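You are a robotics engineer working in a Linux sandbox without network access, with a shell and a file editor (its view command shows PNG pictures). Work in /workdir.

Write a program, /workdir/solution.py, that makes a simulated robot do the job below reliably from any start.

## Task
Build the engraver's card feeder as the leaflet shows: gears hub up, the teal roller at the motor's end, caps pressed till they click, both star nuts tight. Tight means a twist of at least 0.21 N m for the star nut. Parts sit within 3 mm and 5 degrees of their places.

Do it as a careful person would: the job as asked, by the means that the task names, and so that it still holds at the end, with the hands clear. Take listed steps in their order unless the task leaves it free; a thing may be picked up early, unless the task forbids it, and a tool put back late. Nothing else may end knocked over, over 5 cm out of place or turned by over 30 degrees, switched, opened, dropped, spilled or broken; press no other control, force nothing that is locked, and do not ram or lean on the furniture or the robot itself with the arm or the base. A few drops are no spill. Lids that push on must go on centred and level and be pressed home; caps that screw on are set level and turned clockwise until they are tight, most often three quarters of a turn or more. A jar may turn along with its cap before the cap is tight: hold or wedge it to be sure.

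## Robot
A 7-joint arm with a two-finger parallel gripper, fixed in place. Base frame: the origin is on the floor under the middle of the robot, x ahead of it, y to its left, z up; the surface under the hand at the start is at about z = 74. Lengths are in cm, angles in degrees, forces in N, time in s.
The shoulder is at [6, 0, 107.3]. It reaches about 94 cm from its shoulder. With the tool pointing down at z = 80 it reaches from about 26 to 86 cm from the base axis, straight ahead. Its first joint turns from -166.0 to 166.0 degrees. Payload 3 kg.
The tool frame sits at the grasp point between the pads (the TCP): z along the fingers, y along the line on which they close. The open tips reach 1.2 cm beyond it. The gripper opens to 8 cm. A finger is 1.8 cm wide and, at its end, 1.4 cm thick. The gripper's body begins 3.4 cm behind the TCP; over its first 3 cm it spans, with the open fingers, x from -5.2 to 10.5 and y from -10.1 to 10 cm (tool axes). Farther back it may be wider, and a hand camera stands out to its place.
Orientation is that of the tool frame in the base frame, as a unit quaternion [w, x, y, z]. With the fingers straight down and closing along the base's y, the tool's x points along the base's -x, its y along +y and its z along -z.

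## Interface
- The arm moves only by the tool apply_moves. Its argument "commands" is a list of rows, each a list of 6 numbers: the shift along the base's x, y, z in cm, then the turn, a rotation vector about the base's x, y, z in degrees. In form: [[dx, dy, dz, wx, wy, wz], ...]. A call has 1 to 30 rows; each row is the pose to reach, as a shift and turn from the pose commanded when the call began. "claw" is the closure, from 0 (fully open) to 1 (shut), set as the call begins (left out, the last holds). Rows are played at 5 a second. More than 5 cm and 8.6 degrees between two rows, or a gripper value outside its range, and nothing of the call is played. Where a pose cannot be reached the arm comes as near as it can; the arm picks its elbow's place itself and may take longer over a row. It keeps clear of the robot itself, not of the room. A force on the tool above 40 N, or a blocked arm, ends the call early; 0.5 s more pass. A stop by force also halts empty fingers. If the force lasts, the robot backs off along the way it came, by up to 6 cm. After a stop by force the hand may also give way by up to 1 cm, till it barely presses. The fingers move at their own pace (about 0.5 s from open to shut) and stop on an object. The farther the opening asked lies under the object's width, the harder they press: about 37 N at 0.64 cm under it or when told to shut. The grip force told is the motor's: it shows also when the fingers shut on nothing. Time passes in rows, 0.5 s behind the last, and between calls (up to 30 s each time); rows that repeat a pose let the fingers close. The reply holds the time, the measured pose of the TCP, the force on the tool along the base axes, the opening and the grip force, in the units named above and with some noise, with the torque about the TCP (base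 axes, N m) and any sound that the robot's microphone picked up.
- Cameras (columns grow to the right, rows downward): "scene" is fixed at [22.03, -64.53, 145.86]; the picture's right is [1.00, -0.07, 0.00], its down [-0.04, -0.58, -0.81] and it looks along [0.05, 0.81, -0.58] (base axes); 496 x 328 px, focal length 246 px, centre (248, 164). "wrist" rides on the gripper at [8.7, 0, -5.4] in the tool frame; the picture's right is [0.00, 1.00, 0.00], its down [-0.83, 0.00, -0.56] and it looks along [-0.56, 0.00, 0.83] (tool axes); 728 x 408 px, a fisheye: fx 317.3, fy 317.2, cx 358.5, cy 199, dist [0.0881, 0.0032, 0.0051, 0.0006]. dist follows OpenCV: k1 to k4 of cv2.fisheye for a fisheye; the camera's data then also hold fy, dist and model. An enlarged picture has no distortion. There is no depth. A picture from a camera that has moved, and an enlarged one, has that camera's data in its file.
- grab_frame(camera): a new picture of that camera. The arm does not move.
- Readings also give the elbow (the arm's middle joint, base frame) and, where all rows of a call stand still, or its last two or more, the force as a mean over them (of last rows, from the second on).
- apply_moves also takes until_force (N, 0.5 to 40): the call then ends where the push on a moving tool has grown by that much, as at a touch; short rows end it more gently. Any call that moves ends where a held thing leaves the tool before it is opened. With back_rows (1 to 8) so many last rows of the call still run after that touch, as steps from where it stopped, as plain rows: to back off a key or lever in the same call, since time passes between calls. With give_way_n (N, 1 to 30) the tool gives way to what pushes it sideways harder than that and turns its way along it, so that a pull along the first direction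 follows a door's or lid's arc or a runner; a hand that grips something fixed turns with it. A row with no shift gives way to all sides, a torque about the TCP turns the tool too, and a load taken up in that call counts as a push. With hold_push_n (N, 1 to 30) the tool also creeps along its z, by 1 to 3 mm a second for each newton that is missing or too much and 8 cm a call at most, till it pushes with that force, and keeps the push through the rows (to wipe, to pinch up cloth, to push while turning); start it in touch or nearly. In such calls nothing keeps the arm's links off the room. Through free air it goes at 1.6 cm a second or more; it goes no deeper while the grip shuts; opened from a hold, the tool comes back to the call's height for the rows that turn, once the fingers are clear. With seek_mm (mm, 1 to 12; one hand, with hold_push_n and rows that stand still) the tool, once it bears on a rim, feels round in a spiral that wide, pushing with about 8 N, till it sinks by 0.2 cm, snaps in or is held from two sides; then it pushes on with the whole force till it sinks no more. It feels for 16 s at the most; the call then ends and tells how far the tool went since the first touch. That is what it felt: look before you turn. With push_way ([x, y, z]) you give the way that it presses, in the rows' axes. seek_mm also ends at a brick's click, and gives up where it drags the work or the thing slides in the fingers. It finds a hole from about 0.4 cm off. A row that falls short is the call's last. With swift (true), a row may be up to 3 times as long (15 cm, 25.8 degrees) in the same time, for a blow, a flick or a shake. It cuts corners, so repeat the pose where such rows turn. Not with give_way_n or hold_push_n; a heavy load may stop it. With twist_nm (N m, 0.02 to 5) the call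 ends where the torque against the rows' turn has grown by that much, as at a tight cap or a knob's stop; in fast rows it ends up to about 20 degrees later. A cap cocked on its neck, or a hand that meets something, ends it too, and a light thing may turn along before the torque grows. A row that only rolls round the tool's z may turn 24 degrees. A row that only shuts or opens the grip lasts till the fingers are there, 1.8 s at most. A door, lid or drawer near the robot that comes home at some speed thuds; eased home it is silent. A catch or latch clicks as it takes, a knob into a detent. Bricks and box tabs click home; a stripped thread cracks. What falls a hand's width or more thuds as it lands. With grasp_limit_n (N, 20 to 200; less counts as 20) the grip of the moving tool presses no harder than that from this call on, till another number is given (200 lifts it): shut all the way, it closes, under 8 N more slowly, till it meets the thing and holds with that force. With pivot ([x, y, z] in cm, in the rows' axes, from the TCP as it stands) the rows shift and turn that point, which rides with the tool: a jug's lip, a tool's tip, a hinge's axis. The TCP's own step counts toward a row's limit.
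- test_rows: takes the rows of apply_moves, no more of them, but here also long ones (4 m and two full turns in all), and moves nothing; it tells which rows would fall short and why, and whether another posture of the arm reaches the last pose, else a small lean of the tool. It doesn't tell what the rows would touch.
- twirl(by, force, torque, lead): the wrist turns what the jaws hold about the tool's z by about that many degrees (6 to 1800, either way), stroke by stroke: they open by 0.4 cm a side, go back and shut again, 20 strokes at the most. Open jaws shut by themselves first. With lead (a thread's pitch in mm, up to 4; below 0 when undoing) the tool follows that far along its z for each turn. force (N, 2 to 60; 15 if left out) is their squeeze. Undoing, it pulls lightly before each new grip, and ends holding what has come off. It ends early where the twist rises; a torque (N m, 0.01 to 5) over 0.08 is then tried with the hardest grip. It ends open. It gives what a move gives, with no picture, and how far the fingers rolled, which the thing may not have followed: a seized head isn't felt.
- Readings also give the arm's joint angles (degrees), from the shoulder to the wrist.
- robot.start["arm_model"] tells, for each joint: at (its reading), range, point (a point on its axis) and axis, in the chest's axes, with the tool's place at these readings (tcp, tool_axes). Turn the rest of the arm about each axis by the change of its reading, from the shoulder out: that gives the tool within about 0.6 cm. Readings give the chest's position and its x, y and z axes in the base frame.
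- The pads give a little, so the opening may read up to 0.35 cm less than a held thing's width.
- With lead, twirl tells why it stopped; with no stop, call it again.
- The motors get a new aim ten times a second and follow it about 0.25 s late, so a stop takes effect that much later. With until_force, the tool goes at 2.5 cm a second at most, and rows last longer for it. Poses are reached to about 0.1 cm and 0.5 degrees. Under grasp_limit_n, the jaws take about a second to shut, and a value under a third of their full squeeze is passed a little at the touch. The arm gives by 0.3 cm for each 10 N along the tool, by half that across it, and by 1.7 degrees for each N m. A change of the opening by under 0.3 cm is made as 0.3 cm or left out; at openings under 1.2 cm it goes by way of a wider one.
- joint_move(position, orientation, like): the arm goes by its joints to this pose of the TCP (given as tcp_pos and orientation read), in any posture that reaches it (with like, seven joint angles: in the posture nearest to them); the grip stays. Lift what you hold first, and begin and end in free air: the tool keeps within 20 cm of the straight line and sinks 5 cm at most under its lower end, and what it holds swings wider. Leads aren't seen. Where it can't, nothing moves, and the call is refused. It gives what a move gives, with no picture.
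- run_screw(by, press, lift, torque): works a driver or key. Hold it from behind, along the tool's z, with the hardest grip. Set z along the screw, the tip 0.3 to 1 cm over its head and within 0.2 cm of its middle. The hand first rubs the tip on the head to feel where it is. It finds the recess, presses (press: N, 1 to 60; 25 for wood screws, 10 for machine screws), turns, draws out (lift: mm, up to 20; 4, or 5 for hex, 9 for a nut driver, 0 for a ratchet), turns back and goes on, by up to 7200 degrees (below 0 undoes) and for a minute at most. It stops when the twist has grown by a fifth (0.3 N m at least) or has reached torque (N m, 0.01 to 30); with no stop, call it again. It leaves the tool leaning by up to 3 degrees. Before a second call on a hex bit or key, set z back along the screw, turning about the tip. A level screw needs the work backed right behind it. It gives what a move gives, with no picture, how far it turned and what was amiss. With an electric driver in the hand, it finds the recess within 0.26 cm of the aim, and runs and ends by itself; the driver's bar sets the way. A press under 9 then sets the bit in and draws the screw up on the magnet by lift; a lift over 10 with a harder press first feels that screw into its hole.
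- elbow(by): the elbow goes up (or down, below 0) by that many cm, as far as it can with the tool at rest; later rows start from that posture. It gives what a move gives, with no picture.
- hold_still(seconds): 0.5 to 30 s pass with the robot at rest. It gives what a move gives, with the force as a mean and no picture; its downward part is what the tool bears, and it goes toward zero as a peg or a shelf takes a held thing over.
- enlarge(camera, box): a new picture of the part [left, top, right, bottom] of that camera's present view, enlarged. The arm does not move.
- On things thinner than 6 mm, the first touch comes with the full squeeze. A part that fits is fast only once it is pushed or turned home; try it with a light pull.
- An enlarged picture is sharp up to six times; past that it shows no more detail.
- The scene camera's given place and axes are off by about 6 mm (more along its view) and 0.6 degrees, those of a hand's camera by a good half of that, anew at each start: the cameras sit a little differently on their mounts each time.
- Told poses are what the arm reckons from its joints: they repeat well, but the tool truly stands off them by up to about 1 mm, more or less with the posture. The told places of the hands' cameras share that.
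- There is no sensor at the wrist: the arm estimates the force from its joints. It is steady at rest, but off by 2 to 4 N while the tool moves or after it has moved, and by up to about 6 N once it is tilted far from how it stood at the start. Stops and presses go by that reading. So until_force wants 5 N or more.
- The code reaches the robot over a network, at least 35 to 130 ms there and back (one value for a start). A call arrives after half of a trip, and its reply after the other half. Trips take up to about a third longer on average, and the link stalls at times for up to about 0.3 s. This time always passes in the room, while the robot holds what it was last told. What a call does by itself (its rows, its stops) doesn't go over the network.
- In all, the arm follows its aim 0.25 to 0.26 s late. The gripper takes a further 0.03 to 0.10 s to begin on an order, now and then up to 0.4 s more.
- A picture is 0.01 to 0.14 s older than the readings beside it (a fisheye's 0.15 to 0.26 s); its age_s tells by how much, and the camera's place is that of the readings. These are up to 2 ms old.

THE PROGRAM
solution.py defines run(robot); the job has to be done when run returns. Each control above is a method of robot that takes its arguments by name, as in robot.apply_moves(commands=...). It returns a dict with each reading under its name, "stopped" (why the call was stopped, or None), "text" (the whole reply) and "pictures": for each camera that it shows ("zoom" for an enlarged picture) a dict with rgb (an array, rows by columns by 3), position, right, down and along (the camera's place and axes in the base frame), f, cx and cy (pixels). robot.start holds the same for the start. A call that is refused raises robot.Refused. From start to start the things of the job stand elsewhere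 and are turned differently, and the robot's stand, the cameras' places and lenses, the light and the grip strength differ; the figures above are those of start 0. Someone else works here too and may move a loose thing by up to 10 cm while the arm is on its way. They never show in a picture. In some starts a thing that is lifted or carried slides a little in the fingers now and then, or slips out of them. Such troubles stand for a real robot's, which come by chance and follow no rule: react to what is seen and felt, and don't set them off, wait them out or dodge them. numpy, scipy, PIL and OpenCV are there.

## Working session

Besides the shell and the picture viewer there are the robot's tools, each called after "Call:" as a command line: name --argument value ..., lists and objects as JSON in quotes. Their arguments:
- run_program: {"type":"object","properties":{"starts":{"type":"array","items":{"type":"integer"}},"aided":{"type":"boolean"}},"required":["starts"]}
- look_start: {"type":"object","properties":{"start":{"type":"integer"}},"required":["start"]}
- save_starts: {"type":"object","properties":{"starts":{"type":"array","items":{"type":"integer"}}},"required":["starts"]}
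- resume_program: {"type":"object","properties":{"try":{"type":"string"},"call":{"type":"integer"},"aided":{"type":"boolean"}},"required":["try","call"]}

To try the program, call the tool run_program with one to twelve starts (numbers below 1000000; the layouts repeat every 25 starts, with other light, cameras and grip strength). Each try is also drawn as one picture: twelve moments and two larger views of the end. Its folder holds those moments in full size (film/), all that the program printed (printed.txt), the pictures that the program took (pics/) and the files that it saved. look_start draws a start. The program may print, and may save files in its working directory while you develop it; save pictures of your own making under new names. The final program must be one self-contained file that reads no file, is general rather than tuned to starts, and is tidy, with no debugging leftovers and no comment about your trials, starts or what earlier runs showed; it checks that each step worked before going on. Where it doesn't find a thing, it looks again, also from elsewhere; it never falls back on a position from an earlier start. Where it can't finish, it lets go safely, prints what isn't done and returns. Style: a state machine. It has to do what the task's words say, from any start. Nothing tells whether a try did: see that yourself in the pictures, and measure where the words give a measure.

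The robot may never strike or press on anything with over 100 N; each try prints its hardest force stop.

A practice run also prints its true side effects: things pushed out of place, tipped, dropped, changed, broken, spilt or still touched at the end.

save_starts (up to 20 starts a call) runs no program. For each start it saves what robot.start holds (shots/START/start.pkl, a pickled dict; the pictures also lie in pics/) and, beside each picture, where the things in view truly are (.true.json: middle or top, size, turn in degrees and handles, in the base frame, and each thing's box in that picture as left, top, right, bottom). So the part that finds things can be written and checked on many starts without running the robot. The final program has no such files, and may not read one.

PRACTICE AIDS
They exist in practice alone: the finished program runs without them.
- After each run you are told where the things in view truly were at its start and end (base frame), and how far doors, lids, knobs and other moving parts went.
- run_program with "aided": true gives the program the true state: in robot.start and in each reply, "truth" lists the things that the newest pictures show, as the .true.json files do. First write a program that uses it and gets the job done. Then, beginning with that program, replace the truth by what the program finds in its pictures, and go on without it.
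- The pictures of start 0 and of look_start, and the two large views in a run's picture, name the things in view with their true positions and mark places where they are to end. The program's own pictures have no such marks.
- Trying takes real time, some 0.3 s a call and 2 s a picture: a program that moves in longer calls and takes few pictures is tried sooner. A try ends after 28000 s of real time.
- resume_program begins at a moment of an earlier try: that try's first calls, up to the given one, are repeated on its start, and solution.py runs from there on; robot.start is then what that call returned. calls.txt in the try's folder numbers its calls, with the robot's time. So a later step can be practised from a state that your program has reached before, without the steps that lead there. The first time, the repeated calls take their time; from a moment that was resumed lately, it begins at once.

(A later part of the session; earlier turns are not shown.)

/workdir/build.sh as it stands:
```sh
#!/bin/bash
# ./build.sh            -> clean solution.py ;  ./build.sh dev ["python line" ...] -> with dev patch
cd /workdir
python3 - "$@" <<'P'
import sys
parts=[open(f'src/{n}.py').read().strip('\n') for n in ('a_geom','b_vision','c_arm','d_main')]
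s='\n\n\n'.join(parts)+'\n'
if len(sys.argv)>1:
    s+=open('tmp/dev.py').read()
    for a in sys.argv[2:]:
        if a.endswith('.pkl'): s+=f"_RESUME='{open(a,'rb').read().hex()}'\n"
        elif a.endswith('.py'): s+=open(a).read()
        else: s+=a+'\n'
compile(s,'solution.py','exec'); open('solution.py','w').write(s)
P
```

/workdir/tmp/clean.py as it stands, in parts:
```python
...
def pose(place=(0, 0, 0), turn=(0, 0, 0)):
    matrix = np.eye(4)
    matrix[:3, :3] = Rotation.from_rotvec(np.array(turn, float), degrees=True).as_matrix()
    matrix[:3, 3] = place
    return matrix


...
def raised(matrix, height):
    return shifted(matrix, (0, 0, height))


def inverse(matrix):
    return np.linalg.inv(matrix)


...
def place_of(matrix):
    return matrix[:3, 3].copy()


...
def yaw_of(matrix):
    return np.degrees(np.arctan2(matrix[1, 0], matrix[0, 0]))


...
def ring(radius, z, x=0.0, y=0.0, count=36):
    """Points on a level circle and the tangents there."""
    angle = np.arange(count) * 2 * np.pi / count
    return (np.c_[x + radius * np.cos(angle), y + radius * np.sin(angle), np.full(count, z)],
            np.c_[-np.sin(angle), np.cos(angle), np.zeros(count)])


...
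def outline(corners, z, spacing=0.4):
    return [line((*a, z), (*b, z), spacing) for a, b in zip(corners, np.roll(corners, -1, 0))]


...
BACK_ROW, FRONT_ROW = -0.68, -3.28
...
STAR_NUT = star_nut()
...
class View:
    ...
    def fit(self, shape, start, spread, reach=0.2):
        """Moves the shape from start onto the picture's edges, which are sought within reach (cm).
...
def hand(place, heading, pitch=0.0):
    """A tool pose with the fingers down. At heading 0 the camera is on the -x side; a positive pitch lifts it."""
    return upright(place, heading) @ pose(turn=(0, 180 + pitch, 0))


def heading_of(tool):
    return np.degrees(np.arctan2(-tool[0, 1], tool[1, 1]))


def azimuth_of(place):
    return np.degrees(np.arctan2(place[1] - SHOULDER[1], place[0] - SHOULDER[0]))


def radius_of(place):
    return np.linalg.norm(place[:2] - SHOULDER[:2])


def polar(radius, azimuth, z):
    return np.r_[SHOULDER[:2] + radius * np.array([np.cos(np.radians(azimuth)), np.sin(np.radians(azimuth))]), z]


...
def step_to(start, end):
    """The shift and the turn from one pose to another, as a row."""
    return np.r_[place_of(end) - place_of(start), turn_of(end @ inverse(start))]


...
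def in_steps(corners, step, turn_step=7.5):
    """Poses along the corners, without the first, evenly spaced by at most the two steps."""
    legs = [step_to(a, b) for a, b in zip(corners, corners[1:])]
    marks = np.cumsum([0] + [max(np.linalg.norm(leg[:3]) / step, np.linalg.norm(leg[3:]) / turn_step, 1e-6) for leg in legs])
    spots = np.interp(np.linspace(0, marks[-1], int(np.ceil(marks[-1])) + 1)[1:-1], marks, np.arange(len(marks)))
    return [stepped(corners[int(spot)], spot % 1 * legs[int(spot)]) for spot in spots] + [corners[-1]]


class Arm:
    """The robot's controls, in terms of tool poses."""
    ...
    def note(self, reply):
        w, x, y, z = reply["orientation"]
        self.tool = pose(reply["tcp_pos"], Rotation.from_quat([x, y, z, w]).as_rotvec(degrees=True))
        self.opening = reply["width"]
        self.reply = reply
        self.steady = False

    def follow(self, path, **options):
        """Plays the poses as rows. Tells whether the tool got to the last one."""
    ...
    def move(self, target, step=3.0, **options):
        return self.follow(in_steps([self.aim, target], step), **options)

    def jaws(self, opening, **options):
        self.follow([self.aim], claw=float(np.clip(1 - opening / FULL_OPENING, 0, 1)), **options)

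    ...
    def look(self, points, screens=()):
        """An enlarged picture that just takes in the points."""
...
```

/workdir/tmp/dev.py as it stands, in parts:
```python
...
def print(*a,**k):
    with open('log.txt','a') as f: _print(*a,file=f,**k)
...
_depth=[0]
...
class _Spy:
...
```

```bash
cd /workdir; cat runs/018_start3/log.txt | cut -c1-220
```

```text
start nut 0.91 [-8.984 -0.672  6.742] yaw 41.3 hand 26.7 w 4.35 g 0.1 T [-0.05, -0.12, -0.04] None
shut nut 0.81 [-8.987 -0.666  6.746] yaw 41.3 hand 26.6 w 2.76 g 21.5 T [0.03, -0.32, -0.15] None
turned 12 nut 0.79 [-8.989 -0.678  6.719] yaw 33.2 hand 15.2 w 2.76 g 21.8 T [0.17, 0.1, 0.25] None
turned 24 nut 0.74 [-8.982 -0.679  6.735] yaw 33.0 hand 2.9 w 2.82 g 22.1 T [-0.07, 0.01, -0.06] None
turned 36 nut 0.87 [-9.002 -0.681  6.728] yaw 33.1 hand 50.7 w 2.76 g 21.7 T [-0.11, 0.16, -0.18] None
turned 48 nut 0.84 [-8.987 -0.664  6.732] yaw 32.7 hand 38.9 w 2.82 g 21.7 T [0.05, 0.04, 0.02] None
turned 60 nut 0.81 [-9.005 -0.651  6.742] yaw 32.7 hand 26.6 w 2.82 g 21.7 T [0.06, 0.14, 0.0] None
turned 72 nut 0.71 [-8.999 -0.66   6.734] yaw 32.2 hand 15.1 w 2.76 g 21.9 T [-0.3, 0.11, 0.24] None
turned 84 nut 0.7 [-9.027 -0.655  6.729] yaw 32.3 hand 2.9 w 2.82 g 22.1 T [-0.03, -0.02, 0.23] None
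turned 96 nut 0.68 [-8.999 -0.626  6.735] yaw 32.3 hand 50.4 w 2.76 g 21.8 T [-0.12, 0.01, 0.08] None
open nut 0.69 [-9.021 -0.63   6.723] yaw 32.0 hand 50.4 w 4.38 g 0.0 T [0.03, 0.01, 0.14] None
back 90 nut 0.87 [-8.975 -0.676  6.718] yaw 32.3 hand 20.6 w 4.38 g 0.1 T [0.09, 0.11, -0.01] None
shut nut 0.82 [-8.966 -0.672  6.73 ] yaw 32.2 hand 20.5 w 2.76 g 21.9 T [0.1, 0.22, 0.05] None
open nut 0.83 [-8.965 -0.679  6.722] yaw 32.2 hand 20.5 w 4.38 g 0.0 T [0.07, 0.09, 0.0] None
```

```bash
cd /workdir
cat > tmp/x4.py <<'E'
def run(robot):
    d=_pk.loads(bytes.fromhex(_RESUME))
    spy=_Spy(robot); spy.start=dict(robot.start,pictures={'wrist':dict(d['lens'],rgb=np.zeros((408,728,3)))})
    arm=Arm(spy); arm.mount=d['mount']; arm.mount_error=d['err']; ch=d['chassis'][1]
    global _VERB; _VERB=False; _depth[0]=1
    def nut(tag):
        at=ch@pose((-9,BACK_ROW,6.7))
        v=arm.look(at[:3,3]+ring(3,0.7)[0])
        best=max((v.fit(STAR_NUT,at@pose((0,0,z),(0,0,yaw)),(0.05,0.05,0.5,.5,.5,10),0.15) for z in (0,.15) for yaw in range(0,60,10)),key=lambda t:t.score)
        r=arm.reply
        print(tag,'nut',round(best.score,2),np.round(place_of(inverse(ch)@best.pose),3),'yaw',round(yaw_of(best.pose)%60,1),'hand',round(heading_of(arm.tool)%60,1),'w',r['width'],'g',r['grip_force'],'T',r['wrist_torque'],r.get('heard'))
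    def twisting(n,step,**k):
        T=[]
        for i in range(n):
            arm.note(spy.apply_moves(commands=[[0,0,0,0,0,-step/2],[0,0,0,0,0,-step]],**k)); arm.aim=arm.tool; T.append(arm.reply['wrist_torque'][2])
        print('   T',T,'mean',round(np.mean(T[2:]),3),'F',arm.reply['contact_force'],'z',arm.reply['tcp_pos'],'w',arm.opening)
    def zero():
        print('   zero',round(np.mean([spy.hold_still(seconds=0.5)['wrist_torque'][2] for i in range(12)]),3))
    nut('start'); home=arm.aim; zero()
    arm.jaws(0); twisting(16,2); arm.jaws(4.4); zero(); nut('after grip')
    up=raised(home,1.9)
    for opening in (2.0,1.2,2.4):
        arm.move(up); arm.jaws(opening)
        arm.move(raised(up,-2),0.2,until_force=8); print('touch',arm.reply['tcp_pos'])
        arm.follow([arm.aim]*8,hold_push_n=30); arm.aim=arm.tool; print('push',arm.reply['tcp_pos'],arm.reply['contact_force'],arm.opening)
        twisting(14,3,hold_push_n=30)
        arm.move(raised(arm.aim,1.5)); arm.jaws(4.4); arm.move(up); zero(); nut(f'after top {opening}')
E
./build.sh dev runs/016_start3/snap_0432.pkl tmp/x4.py; tail -2 runs/018_start3/calls.txt
```

```text
492 889.3 s hold_still
493 889.4 s enlarge
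```

Call:
resume_program --try "017_start3" --call 452

```text
start 3: the program ran to its end; ended at 1022 s after 151 calls; force stops 0; side effects: none; picture: runs/019_start3/film.png
truly, at the start (base frame, cm): feeder chassis middle [48.4, 39.1, 78.1], turned 168.0 degrees; feeder deck middle [33.2, 65.2, 75.7], turned -41.0 degrees; bearing bar middle [38.3, 71.1, 75.8], turned -41.0 degrees; drive gear middle [32.9, 50.7, 74.6], turned -29.0 degrees; drive roller middle [42.9, 15.6, 75.1], turned 150.0 degrees; cleaning roller middle [69.1, 23.0, 75.1], turned -74.0 degrees; drive gear middle [26.1, 47.1, 74.6], turned -43.0 degrees; drive roller middle [62.6, 13.0, 75.1], turned -137.0 degrees; pinch roller middle [56.9, 7.5, 75.1], turned -128.0 degrees; drive gear middle [15.0, 63.3, 74.6], turned 8.0 degrees; drive roller middle [64.7, 5.5, 75.1], turned -39.0 degrees; pinch roller middle [57.6, 24.5, 75.1], turned -49.0 degrees; idler gear middle [28.3, 55.4, 74.6], turned 61.0 degrees; spacer sleeve middle [30.8, 35.5, 75.2], turned 53.0 degrees; idler gear middle [20.1, 45.1, 74.6], turned 178.0 degrees; spacer sleeve middle [71.2, 8.0, 75.2], turned 176.0 degrees
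truly, at the end (base frame, cm): feeder chassis middle [48.4, 39.1, 78.1], turned 167.0 degrees; feeder deck middle [48.8, 41.0, 77.2], turned 168.0 degrees; bearing bar middle [48.6, 39.8, 80.3], turned -13.0 degrees; drive gear middle [54.0, 38.5, 76.0], turned 10.0 degrees; drive roller middle [54.0, 38.5, 78.6], turned -133.0 degrees; cleaning roller middle [54.5, 41.0, 78.6], turned -31.0 degrees; drive gear middle [48.5, 39.7, 76.0], turned -31.0 degrees; drive roller middle [48.5, 39.7, 78.6], turned -84.0 degrees; pinch roller middle [43.6, 43.5, 78.6], turned -76.0 degrees; drive gear middle [43.1, 41.0, 76.0], turned 26.0 degrees; drive roller middle [43.1, 40.9, 78.6], turned 48.0 degrees; pinch roller middle [49.1, 42.2, 78.6], turned -16.0 degrees; idler gear middle [51.3, 39.1, 76.0], turned -42.0 degrees; spacer sleeve middle [57.3, 37.8, 78.7], turned -12.0 degrees; idler gear middle [45.8, 40.4, 76.0], turned 91.0 degrees; spacer sleeve middle [39.8, 41.7, 78.7], turned -71.0 degrees
```

```bash
cd /workdir; cat runs/019_start3/log.txt | cut -c1-220 | grep -v "^  c"
```

```text
start nut 0.91 [-8.984 -0.672  6.742] yaw 41.3 hand 26.7 w 4.35 g 0.1 T [-0.05, -0.12, -0.04] None
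   zero -0.045
   T [0.25, 0.2, 0.34, 0.34, 0.33, 0.31, 0.2, 0.2, 0.23, 0.32, 0.12, 0.22, 0.14, 0.11, 0.06, 0.0] mean 0.209 F [1.0, 1.9, -1.1] z [57.29, 37.87, 82.52] w 2.82
   zero -0.09
after grip nut 0.8 [-8.987 -0.689  6.69 ] yaw 32.6 hand 54.9 w 4.41 g 0.1 T [-0.04, 0.06, -0.09] None
touch [57.33, 37.75, 83.54]
push [57.41, 37.76, 83.53] [-8.6, -8.8, 29.3] 1.89
   T [0.06, 0.1, 0.08, 0.39, 0.38, 0.2, 0.1, 0.14, 0.19, 0.14, 0.13, 0.11, 0.15, 0.4] mean 0.201 F [-1.1, -9.7, 28.2] z [57.64, 37.62, 83.5] w 1.98
   zero -0.002
after top 2.0 nut 0.83 [-8.966 -0.707  6.748] yaw 30.6 hand 26.6 w 4.41 g 0.1 T [0.13, -0.04, -0.01] None
touch [57.24, 37.85, 83.55]
push [57.3, 37.83, 83.53] [-8.5, -6.6, 30.1] 1.08
   T [0.18, 0.26, 0.16, 0.24, 0.27, 0.37, 0.4, 0.23, 0.27, 0.14, 0.06, 0.03, 0.17, 0.16] mean 0.208 F [2.7, 1.1, 29.0] z [57.58, 38.16, 83.52] w 1.2
   zero -0.014
after top 1.2 nut 0.82 [-8.983 -0.67   6.735] yaw 28.3 hand 26.3 w 4.41 g 0.0 T [-0.1, 0.16, -0.01] None
touch [57.26, 37.72, 83.55]
push [57.29, 37.72, 83.51] [-7.3, -7.2, 30.0] 2.31
   T [0.18, 0.14, 0.11, 0.13, 0.13, 0.24, 0.33, 0.28, 0.18, 0.28, 0.03, 0.17, 0.3, 0.3] mean 0.207 F [-7.2, -10.2, 31.8] z [57.46, 37.64, 83.5] w 2.37
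   zero -0.093
after top 2.4 nut 0.83 [-8.998 -0.703  6.738] yaw 28.0 hand 26.5 w 4.44 g 0.1 T [-0.04, -0.11, -0.09] None
```

```bash
cd /workdir
python3 - <<'E'
s=open('/workdir/tmp/x4.py').read()
s=s[:s.index("    nut('start')")]+'''    nut('start'); print([t for t in robot.enlarge(camera='wrist',box=[320,250,400,330]).get('truth',[])])
    home=arm.aim
    arm.jaws(0); arm.move(arm.aim@pose(turn=(0,0,30)),0.3); 
    for k in range(12):
        arm.note(spy.apply_moves(commands=[[0,0,-0.1,0,0,0]]*3)); print('  down',arm.reply['tcp_pos'],arm.reply['mean force'],arm.reply['grip_force'])
    arm.aim=arm.tool; arm.jaws(4.4); nut('end')
    print([t for t in robot.grab_frame(camera='wrist').get('truth',[]) if 'nut' in str(t)])
'''
open('/workdir/tmp/x5.py','w').write(s)
E
./build.sh dev runs/016_start3/snap_0432.pkl tmp/x5.py
```

```text
(no output)
```

Call:
resume_program --try "017_start3" --call 452 --aided true

```text
start 3: the program ran to its end; ended at 875 s after 21 calls; force stops 0; side effects: none; picture: runs/020_start3/film.png
truly, at the start (base frame, cm): feeder chassis middle [48.4, 39.1, 78.1], turned 168.0 degrees; feeder deck middle [33.2, 65.2, 75.7], turned -41.0 degrees; bearing bar middle [38.3, 71.1, 75.8], turned -41.0 degrees; drive gear middle [32.9, 50.7, 74.6], turned -29.0 degrees; drive roller middle [42.9, 15.6, 75.1], turned 150.0 degrees; cleaning roller middle [69.1, 23.0, 75.1], turned -74.0 degrees; drive gear middle [26.1, 47.1, 74.6], turned -43.0 degrees; drive roller middle [62.6, 13.0, 75.1], turned -137.0 degrees; pinch roller middle [56.9, 7.5, 75.1], turned -128.0 degrees; drive gear middle [15.0, 63.3, 74.6], turned 8.0 degrees; drive roller middle [64.7, 5.5, 75.1], turned -39.0 degrees; pinch roller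 middle [57.6, 24.5, 75.1], turned -49.0 degrees; idler gear middle [28.3, 55.4, 74.6], turned 61.0 degrees; spacer sleeve middle [30.8, 35.5, 75.2], turned 53.0 degrees; idler gear middle [20.1, 45.1, 74.6], turned 178.0 degrees; spacer sleeve middle [71.2, 8.0, 75.2], turned 176.0 degrees
truly, at the end (base frame, cm): feeder chassis middle [48.4, 39.0, 78.1], turned 167.0 degrees; feeder deck middle [48.8, 41.0, 77.2], turned 167.0 degrees; bearing bar middle [48.6, 39.7, 80.3], turned -13.0 degrees; drive gear middle [54.0, 38.5, 76.0], turned 10.0 degrees; drive roller middle [54.0, 38.5, 78.6], turned -133.0 degrees; cleaning roller middle [54.5, 41.0, 78.6], turned -31.0 degrees; drive gear middle [48.5, 39.7, 76.0], turned -31.0 degrees; drive roller middle [48.5, 39.7, 78.6], turned -84.0 degrees; pinch roller middle [43.6, 43.4, 78.6], turned -76.0 degrees; drive gear middle [43.1, 41.0, 76.0], turned 26.0 degrees; drive roller middle [43.1, 40.9, 78.6], turned 48.0 degrees; pinch roller middle [49.1, 42.2, 78.6], turned -16.0 degrees; idler gear middle [51.3, 39.1, 76.0], turned -42.0 degrees; spacer sleeve middle [57.3, 37.8, 78.7], turned -12.0 degrees; idler gear middle [45.8, 40.4, 76.0], turned 91.0 degrees; spacer sleeve middle [39.7, 41.7, 78.7], turned -71.0 degrees
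```

```bash
cd /workdir; cat runs/020_start3/log.txt | cut -c1-1800 | grep -v "^  c"
```

```text
start nut 0.93 [-8.984 -0.672  6.742] yaw 41.3 hand 26.7 w 4.35 g 0.1 T [-0.05, -0.12, -0.04] None
[{'name': 'feeder chassis', 'centre': [48.4, 39.0, 78.1], 'size': [22.0, 12.5, 8.1], 'yaw': 167.0, 'tilt': 0, 'foot_top_z': [74.0, 82.1]}, {'name': 'feeder deck', 'centre': [48.7, 41.0, 77.2], 'size': [20.4, 5.5, 0.6], 'yaw': 167.0, 'tilt': 0, 'foot_top_z': [76.9, 77.5]}, {'name': 'bearing bar', 'centre': [48.6, 39.7, 80.3], 'size': [20.4, 2.2, 0.8], 'yaw': -13.0, 'tilt': 0, 'foot_top_z': [79.9, 80.7]}, {'name': 'drive roller', 'centre': [54.0, 38.5, 78.6], 'size': [2.9, 2.9, 2.2], 'yaw': -133.0, 'tilt': 0, 'foot_top_z': [77.5, 79.7]}, {'name': 'cleaning roller', 'centre': [54.5, 41.0, 78.6], 'size': [2.0, 2.0, 2.2], 'yaw': -31.0, 'tilt': 0, 'foot_top_z': [77.5, 79.7]}, {'name': 'drive roller', 'centre': [48.5, 39.7, 78.6], 'size': [2.9, 2.9, 2.2], 'yaw': -84.0, 'tilt': 0, 'foot_top_z': [77.5, 79.7]}, {'name': 'pinch roller', 'centre': [43.6, 43.4, 78.6], 'size': [2.0, 2.0, 2.2], 'yaw': -76.0, 'tilt': 0, 'foot_top_z': [77.5, 79.7]}, {'name': 'drive roller', 'centre': [43.1, 40.9, 78.6], 'size': [2.9, 2.9, 2.2], 'yaw': 48.0, 'tilt': 0, 'foot_top_z': [77.5, 79.7]}, {'name': 'pinch roller', 'centre': [49.1, 42.2, 78.6], 'size': [2.0, 2.0, 2.2], 'yaw': -16.0, 'tilt': 0, 'foot_top_z': [77.5, 79.7]}, {'name': 'spacer sleeve', 'centre': [57.3, 37.8, 78.7], 'size': [1.6, 1.6, 2.4], 'yaw': -12.0, 'tilt': 0, 'foot_top_z': [77.5, 79.9]}, {'name': 'spacer sleeve', 'centre': [39.7, 41.7, 78.7], 'size': [1.6, 1.6, 2.4], 'yaw': -71.0, 'tilt': 0, 'foot_top_z': [77.5, 79.9]}, {'name': 'shaft cap', 'centre': [54.5, 41.1, 80.5], 'size': [1.4, 1.4, 1.4], 'yaw': 57.0, 'tilt': 0, 'foot_top_z': [79.8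, 81.2]}, {'name': 'shaft cap', 'centre': [43.6, 43.5, 80.6], 'size': [1.4, 1.4, 1.4], 'yaw': -165.0, 'tilt': 0, 'foot_top_z': [79.9, 81.3]}, {'name': 'shaft cap', 'centre': [49.1, 42.3, 80.5], 's
  down [57.28, 37.83, 82.5] [-0.39, -1.09, 2.07] 22.0
  down [57.28, 37.83, 82.5] [-0.85, -1.54, 4.45] 22.1
  down [57.28, 37.83, 82.5] [-1.56, -2.1, 6.45] 21.9
  down [57.28, 37.83, 82.5] [-2.41, -2.76, 8.48] 22.1
  down [57.28, 37.83, 82.5] [-3.21, -3.39, 10.52] 21.7
  down [57.28, 37.83, 82.49] [-4.02, -4.0, 12.46] 21.9
  down [57.28, 37.83, 82.49] [-4.78, -4.55, 14.32] 21.9
  down [57.29, 37.86, 82.44] [-5.11, -4.4, 14.93] 22.0
  down [57.3, 37.88, 82.39] [-5.27, -4.31, 15.36] 21.8
  down [57.29, 37.89, 82.33] [-4.45, -3.18, 16.92] 22.0
  down [57.29, 37.89, 82.33] [-5.09, -3.7, 17.84] 22.1
  down [57.29, 37.9, 82.32] [-5.78, -4.29, 19.77] 21.7
end nut 0.82 [-8.994 -0.698  6.718] yaw 34.7 hand 56.6 w 4.41 g 0.1 T [0.17, 0.18, 0.1] None
[]
```

```bash
cd /workdir
cat > tmp/x6.py <<'E'
def run(robot):
    global _VERB; _VERB=False
    arm=Arm(robot); print([j['range'] for j in robot.start['arm_model']['joints']] if 'joints' in robot.start['arm_model'] else robot.start['arm_model'])
    def go(r,az,z,tw,pitch=0,frm=None):
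        t=hand(polar(r,az,z),az+tw,pitch); a=arm.aim
        def par(p): return np.array([radius_of(place_of(p)),azimuth_of(place_of(p)),p[2,3]])
        e=np.r_[r,az,z,tw,pitch]; s=go.last
        path=[hand(polar(*x[:3]),x[1]+x[3],x[4]) for x in np.linspace(s,e,30)]
        ok=arm.follow(in_steps([a]+path,4.5)); go.last=e
        left=step_to(arm.tool,t); print((r,az,z,tw,pitch),ok,np.round(left,1),arm.reply['joint angles'],'elbow',arm.reply['elbow'],arm.reply['stopped'],arm.reply.get("joints allow a turn about the tool's z of"))
    go.last=np.array([43.3,31.3,105.2,-31.3,0])
    for r in (55,72):
        for tw in (0,-110,-125,-140,0,200,215,230,0): go(r,-20,86,tw)
    for tw in (90,-90,180,0):
        go(55,-20,88,tw,0); go(55,-20,88,tw,55); go(55,-20,88,tw,-28); go(55,-20,88,tw,0)
    r=robot.test_rows(commands=[[0,0,0,0,0,0],[40,0,0,0,0,0]]); print({k:v for k,v in r.items() if k!='pictures'})
    r=robot.test_rows(commands=[[0,0,0,0,0,0],[4,0,0,0,0,0]]); print({k:v for k,v in r.items() if k!='pictures'})
E
./build.sh dev tmp/x6.py
```

```text
(no output)
```

Call:
run_program --starts '[0]'

```text
start 0: the program ran to its end; ended at 112 s after 43 calls; force stops 0; side effects: none; picture: runs/021_start0/film.png
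truly, at the start (base frame, cm): feeder chassis middle [42.4, 33.8, 78.1], turned -138.0 degrees; feeder deck middle [31.2, 64.5, 75.7], turned -65.0 degrees; bearing bar middle [38.3, 67.7, 75.8], turned -65.0 degrees; drive gear middle [44.6, 52.1, 74.6], turned -22.0 degrees; drive roller middle [52.3, 18.3, 75.1], turned -48.0 degrees; cleaning roller middle [60.2, 31.0, 75.1], turned 82.0 degrees; drive gear middle [22.3, 43.0, 74.6], turned -126.0 degrees; drive roller middle [53.1, 11.5, 75.1], turned -105.0 degrees; pinch roller middle [67.6, 5.8, 75.1], turned -162.0 degrees; drive gear middle [26.6, 52.5, 74.6], turned -73.0 degrees; drive roller middle [58.8, 5.7, 75.1], turned -170.0 degrees; pinch roller middle [51.3, 26.0, 75.1], turned -92.0 degrees; idler gear middle [34.5, 49.6, 74.6], turned -56.0 degrees; spacer sleeve middle [63.6, 8.4, 75.2], turned -153.0 degrees; idler gear middle [13.0, 59.2, 74.6], turned -153.0 degrees; spacer sleeve middle [65.0, 25.9, 75.2], turned 89.0 degrees
truly, at the end (base frame, cm): feeder chassis middle [42.4, 33.8, 78.1], turned -138.0 degrees; feeder deck middle [31.2, 64.5, 75.7], turned -65.0 degrees; bearing bar middle [38.3, 67.7, 75.8], turned -65.0 degrees; drive roller middle [52.3, 18.3, 75.1], turned -48.0 degrees; drive roller middle [53.1, 11.5, 75.1], turned -105.0 degrees; pinch roller middle [67.6, 5.8, 75.1], turned -162.0 degrees; drive roller middle [58.8, 5.7, 75.1], turned -170.0 degrees; spacer sleeve middle [63.6, 8.4, 75.2], turned -153.0 degrees; star nut middle [76.0, 11.4, 74.8], turned -81.0 degrees
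```

```bash
cd /workdir; cat runs/021_start0/log.txt | cut -c1-700
```

```text
{'at': [29.6, -18.47, 1.63, 141.46, 0.58, 57.03, 30.73], 'range': [[-164.0, 164.0], [-99.0, 99.0], [-164.0, 164.0], [6.0, 174.0], [-164.0, 164.0], [-33.0, 179.0], [-209.0, 119.0]], 'point': [[6.0, 0.0, 0.0], [6.0, 0.0, 0.0], [-2.7, -4.94, 29.97], [3.98, -0.88, 32.58], [35.46, 17.99, 18.59], [35.46, 17.99, 18.59], [43.01, 22.5, 7.89]], 'axis': [[0.0, 0.0, 1.0], [-0.4939, 0.8695, 0.0], [-0.2754, -0.1565, 0.9485], [-0.5171, 0.8559, -0.009], [0.7204, 0.4295, -0.5446], [-0.5124, 0.8587, -0.0006], [0.0, -0.0007, -1.0]], 'slides': [False, False, False, False, False, False, False], 'tcp': [43.01, 22.49, -2.11], 'tool_axes': [[-1.0, -0.0016, 0.0], [-0.0016, 1.0, -0.0007], [0.0, -0.0007, -1.0]]}
(55, -20, 86, 0, 0) True [ 0.   0.1  0.1 -0.2  0.   0. ] [-1.4, 20.6, -18.2, 127.2, 11.8, 33.7, -8.3] elbow [24.39, -2.99, 134.08] None [160.0, -250.0]
(55, -20, 86, -110, 0) True [-0.   0.   0.  -0.3  0.  -0.1] [18.8, 25.0, -38.1, 126.3, 26.3, 36.5, 91.9] elbow [25.8, 1.4, 133.2] None [50.0, -360.0]
(55, -20, 86, -125, 0) True [-0.  -0.  -0.  -0.1 -0.3  0.1] [21.5, 26.0, -40.8, 125.8, 28.2, 37.7, 105.8] elbow [26.09, 2.1, 132.92] None [30.0, -360.0]
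(55, -20, 86, -140, 0) True [ 0.  -0.   0.1  0.1 -0.1  0.2] [27.5, 28.7, -46.7, 125.8, 33.7, 38.7, 117.2] elbow [26.6, 4.01, 132.31] None [20.0, -360.0]
(55, -20, 86, 0, 0) True [-0.  -0.  -0.   0.2 -0.  -0.3] [1.7, 20.9, -21.1, 127.2, 13.0, 33.8, -9.2] elbow [24.6, -2.4, 134.08] None [160.0, -250.0]
(55, -20, 86, 200, 0) True [-0.   0.   0.  -0.  -0.1  0.1] [-31.7, 20.0, 11.3, 127.2, -7.1, 33.5, -195.0] elbow [22.5, -8.29, 134.21] None [360.0, -50.0]
(55, -20, 86, 215, 0) True [ 0.  -0.  -0.1  0.  -0.1  0.1] [-34.4, 20.0, 14.0, 127.3, -8.7, 33.7, -208.8] elbow [22.21, -8.7, 134.3] None [360.0, -30.0]
(55, -20, 86, 230, 0) True [ 0.   0.1  0.  -0.1 -0.1  0.1] [-64.8, 27.4, 44.0, 125.8, -31.1, 38.2, -208.6] elbow [19.6, -15.52, 132.6] None [360.0, -20.0]
(55, -20, 86, 0, 0) True [ 0.  -0.   0.   0.1 -0.1  0. ] [-25.8, 19.6, 5.7, 127.4, -3.6, 33.2, 2.5] elbow [22.89, -7.21, 134.29] None [160.0, -250.0]
(72, -20, 86, 0, 0) True [-0.   0.   0.  -0.1 -0.3  0. ] [-23.4, 44.7, 4.3, 83.6, -3.9, 52.1, 2.1] elbow [32.01, -10.6, 124.0] None [140.0, -230.0]
(72, -20, 86, -110, 0) True [-0.  -0.1 -0.   0.2 -0.1 -0.1] [-7.2, 45.7, -16.3, 83.7, 14.5, 52.7, 102.3] elbow [33.62, -5.8, 123.69] None [30.0, -340.0]
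(72, -20, 86, -125, 0) True [-0.   0.  -0.   0.1 -0.2 -0.2] [-6.5, 46.0, -17.3, 83.5, 15.4, 52.9, 116.7] elbow [33.7, -5.7, 123.61] None [10.0, -360.0]
(72, -20, 86, -140, 0) True [-0.   0.  -0.1  0.1  0.1 -0. ] [13.2, 55.8, -45.8, 81.8, 42.9, 60.5, 118.7] elbow [35.9, 1.01, 120.29] None [0.0, -360.0]
(72, -20, 86, 0, 0) True [ 0.   0.   0.   0.1  0.1 -0.2] [-2.3, 47.0, -22.8, 83.7, 20.6, 53.3, -11.2] elbow [34.09, -4.28, 123.3] None [140.0, -230.0]
(72, -20, 86, 200, 0) True [-0.  -0.   0.  -0.1  0.2 -0.1] [-30.0, 45.1, 12.8, 84.1, -11.3, 51.9, -194.1] elbow [31.23, -12.48, 123.9] None [340.0, -30.0]
(72, -20, 86, 215, 0) True [-0.   0.   0.  -0.   0.2  0.1] [-32.2, 45.6, 15.6, 83.9, -13.9, 52.3, -207.5] elbow [31.0, -13.11, 123.8] None [360.0, -10.0]
(72, -20, 86, 230, 0) True [-0.  -0.   0.   0.1 -0.3 -0.1] [-52.9, 55.9, 45.6, 81.4, -42.7, 61.0, -208.9] elbow [28.39, -19.9, 120.2] None [360.0, 0.0]
(72, -20, 86, 0, 0) True [ 0.   0.  -0.  -0.2  0.   0.3] [-26.0, 44.6, 7.6, 84.1, -6.5, 51.8, 3.7] elbow [31.7, -11.3, 124.1] None [140.0, -230.0]
(55, -20, 88, 90, 0) True [ 0.  -0.   0.   0.3  0.2 -0.5] [-46.1, 18.9, 25.8, 127.4, -14.2, 36.0, -80.5] elbow [20.49, -9.91, 134.8] None [210.0, -160.0]
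(55, -20, 88, 90, 55) True [-0.1  0.   0.  -0.1 -0.2  0.1] [-17.1, 28.2, 12.9, 115.5, -61.8, 74.6, -35.7] elbow [27.61, -4.7, 131.28] None [160.0, -170.0]
(55, -20, 88, 90, -28) True [-0.  -0.  -0.  -0.2 -0.1 -0.3] [-67.9, 25.9, 42.6, 124.9, 16.4, 40.9, -110.8] elbow [18.4, -15.7, 133.1] None [240.0, -150.0]
(55, -20, 88, 90, 0) True [0.  0.1 0.  0.3 0.  0.1] [-46.5, 19.0, 26.1, 127.1, -14.3, 36.4, -80.0] elbow [20.49, -9.98, 134.8] None [210.0, -160.0]
(55, -20, 88, -90, 0) True [ 0.1  0.  -0.  -0.3 -0.   0.1] [-19.0, 17.0, -1.0, 127.4, 0.8, 35.7, 89.4] elbow [22.1, -5.7, 135.12] None [30.0, -340.0]
(55, -20, 88, -90, 55) True [-0.  -0.  -0.   0.2 -0.1 -0.3] [-46.6, 27.9, 13.1, 116.7, 52.3, 66.1, 40.2] elbow [22.39, -14.6, 131.5] None [80.0, -310.0]
(55, -20, 88, -90, -28) True [-0.  -0.   0.  -0.1  0.4 -0.1] [11.0, 21.3, -25.5, 124.5, -28.0, 42.9, 118.6] elbow [24.81, -0.01, 133.98] None [0.0, -340.0]
(55, -20, 88, -90, 0) True [-0.1 -0.  -0.   0.1  0.1 -0. ] [-7.0, 17.4, -12.8, 127.3, 6.4, 35.7, 85.6] elbow [22.82, -3.91, 135.01] None [70.0, -340.0]
(55, -20, 88, 180, 0) True [ 0.  -0.   0.  -0.1  0.   0.1] [-46.3, 19.0, 25.9, 127.1, -13.6, 36.6, -170.4] elbow [20.62, -10.01, 134.79] None [340.0, -70.0]
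(55, -20, 88, 180, 55) True [ 0.1 -0.  -0.1  0.1 -0.  -0.1] [-105.0, 62.5, 73.6, 139.6, -153.6, 40.6, -81.7] elbow [6.12, -30.2, 119.8] None [230.0, -170.0]
(55, -20, 88, 180, -28) True [ 0.   0.   0.1 -0.2 -0.1  0.1] [-73.3, 58.0, 67.6, 99.0, -44.1, 90.4, -150.6] elbow [21.48, -25.1, 121.42] None [290.0, -70.0]
(55, -20, 88, 180, 0) True [-0.  -0.  -0.  -0.1  0.1 -0.1] [-89.9, 51.6, 74.0, 122.5, -61.6, 58.8, -141.2] elbow [14.01, -26.2, 125.09] None [290.0, -70.0]
(55, -20, 88, 0, 0) True [ 0.  -0.   0.   0.   0.1  0.1] [-71.9, 27.6, 51.8, 125.8, -33.5, 41.2, 23.1] elbow [18.11, -16.2, 132.88] None [110.0, -250.0]
(55, -20, 88, 0, 55) True [-0.1  0.  -0.1 -0.3  0.1  0.2] [-45.0, 59.6, 39.3, 68.7, -22.3, 117.0, 16.3] elbow [31.31, -17.79, 117.79] None [120.0, -240.0]
(55, -20, 88, 0, -28) True [ 0.  -0.   0.   0.3  0.1  0.4] [-50.2, 19.3, 20.2, 134.1, -79.7, 1.0, 67.1] elbow [19.49, -11.81, 134.61] None [180.0, -270.0]
(55, -20, 88, 0, 0) True [ 0.  -0.   0.  -0.  -0.  -0.2] [-68.5, 25.8, 48.2, 126.0, -30.1, 40.3, 20.4] elbow [18.58, -15.11, 133.39] None [110.0, -250.0]
{'stopped': None, 'text': 'would fall short: row 2 (row 2: the arm is stretched; short by 13.3 cm and 0.0 degrees; no clear posture reaches the last pose from here)', 'would fall short': 'row 2 (row 2: the arm is stretched; short by 13.3 cm and 0.0 degrees; no clear posture reaches the last pose from here)'}
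{'stopped': None, 'text': 'every row is in reach', 'every row is in reach': ''}
```

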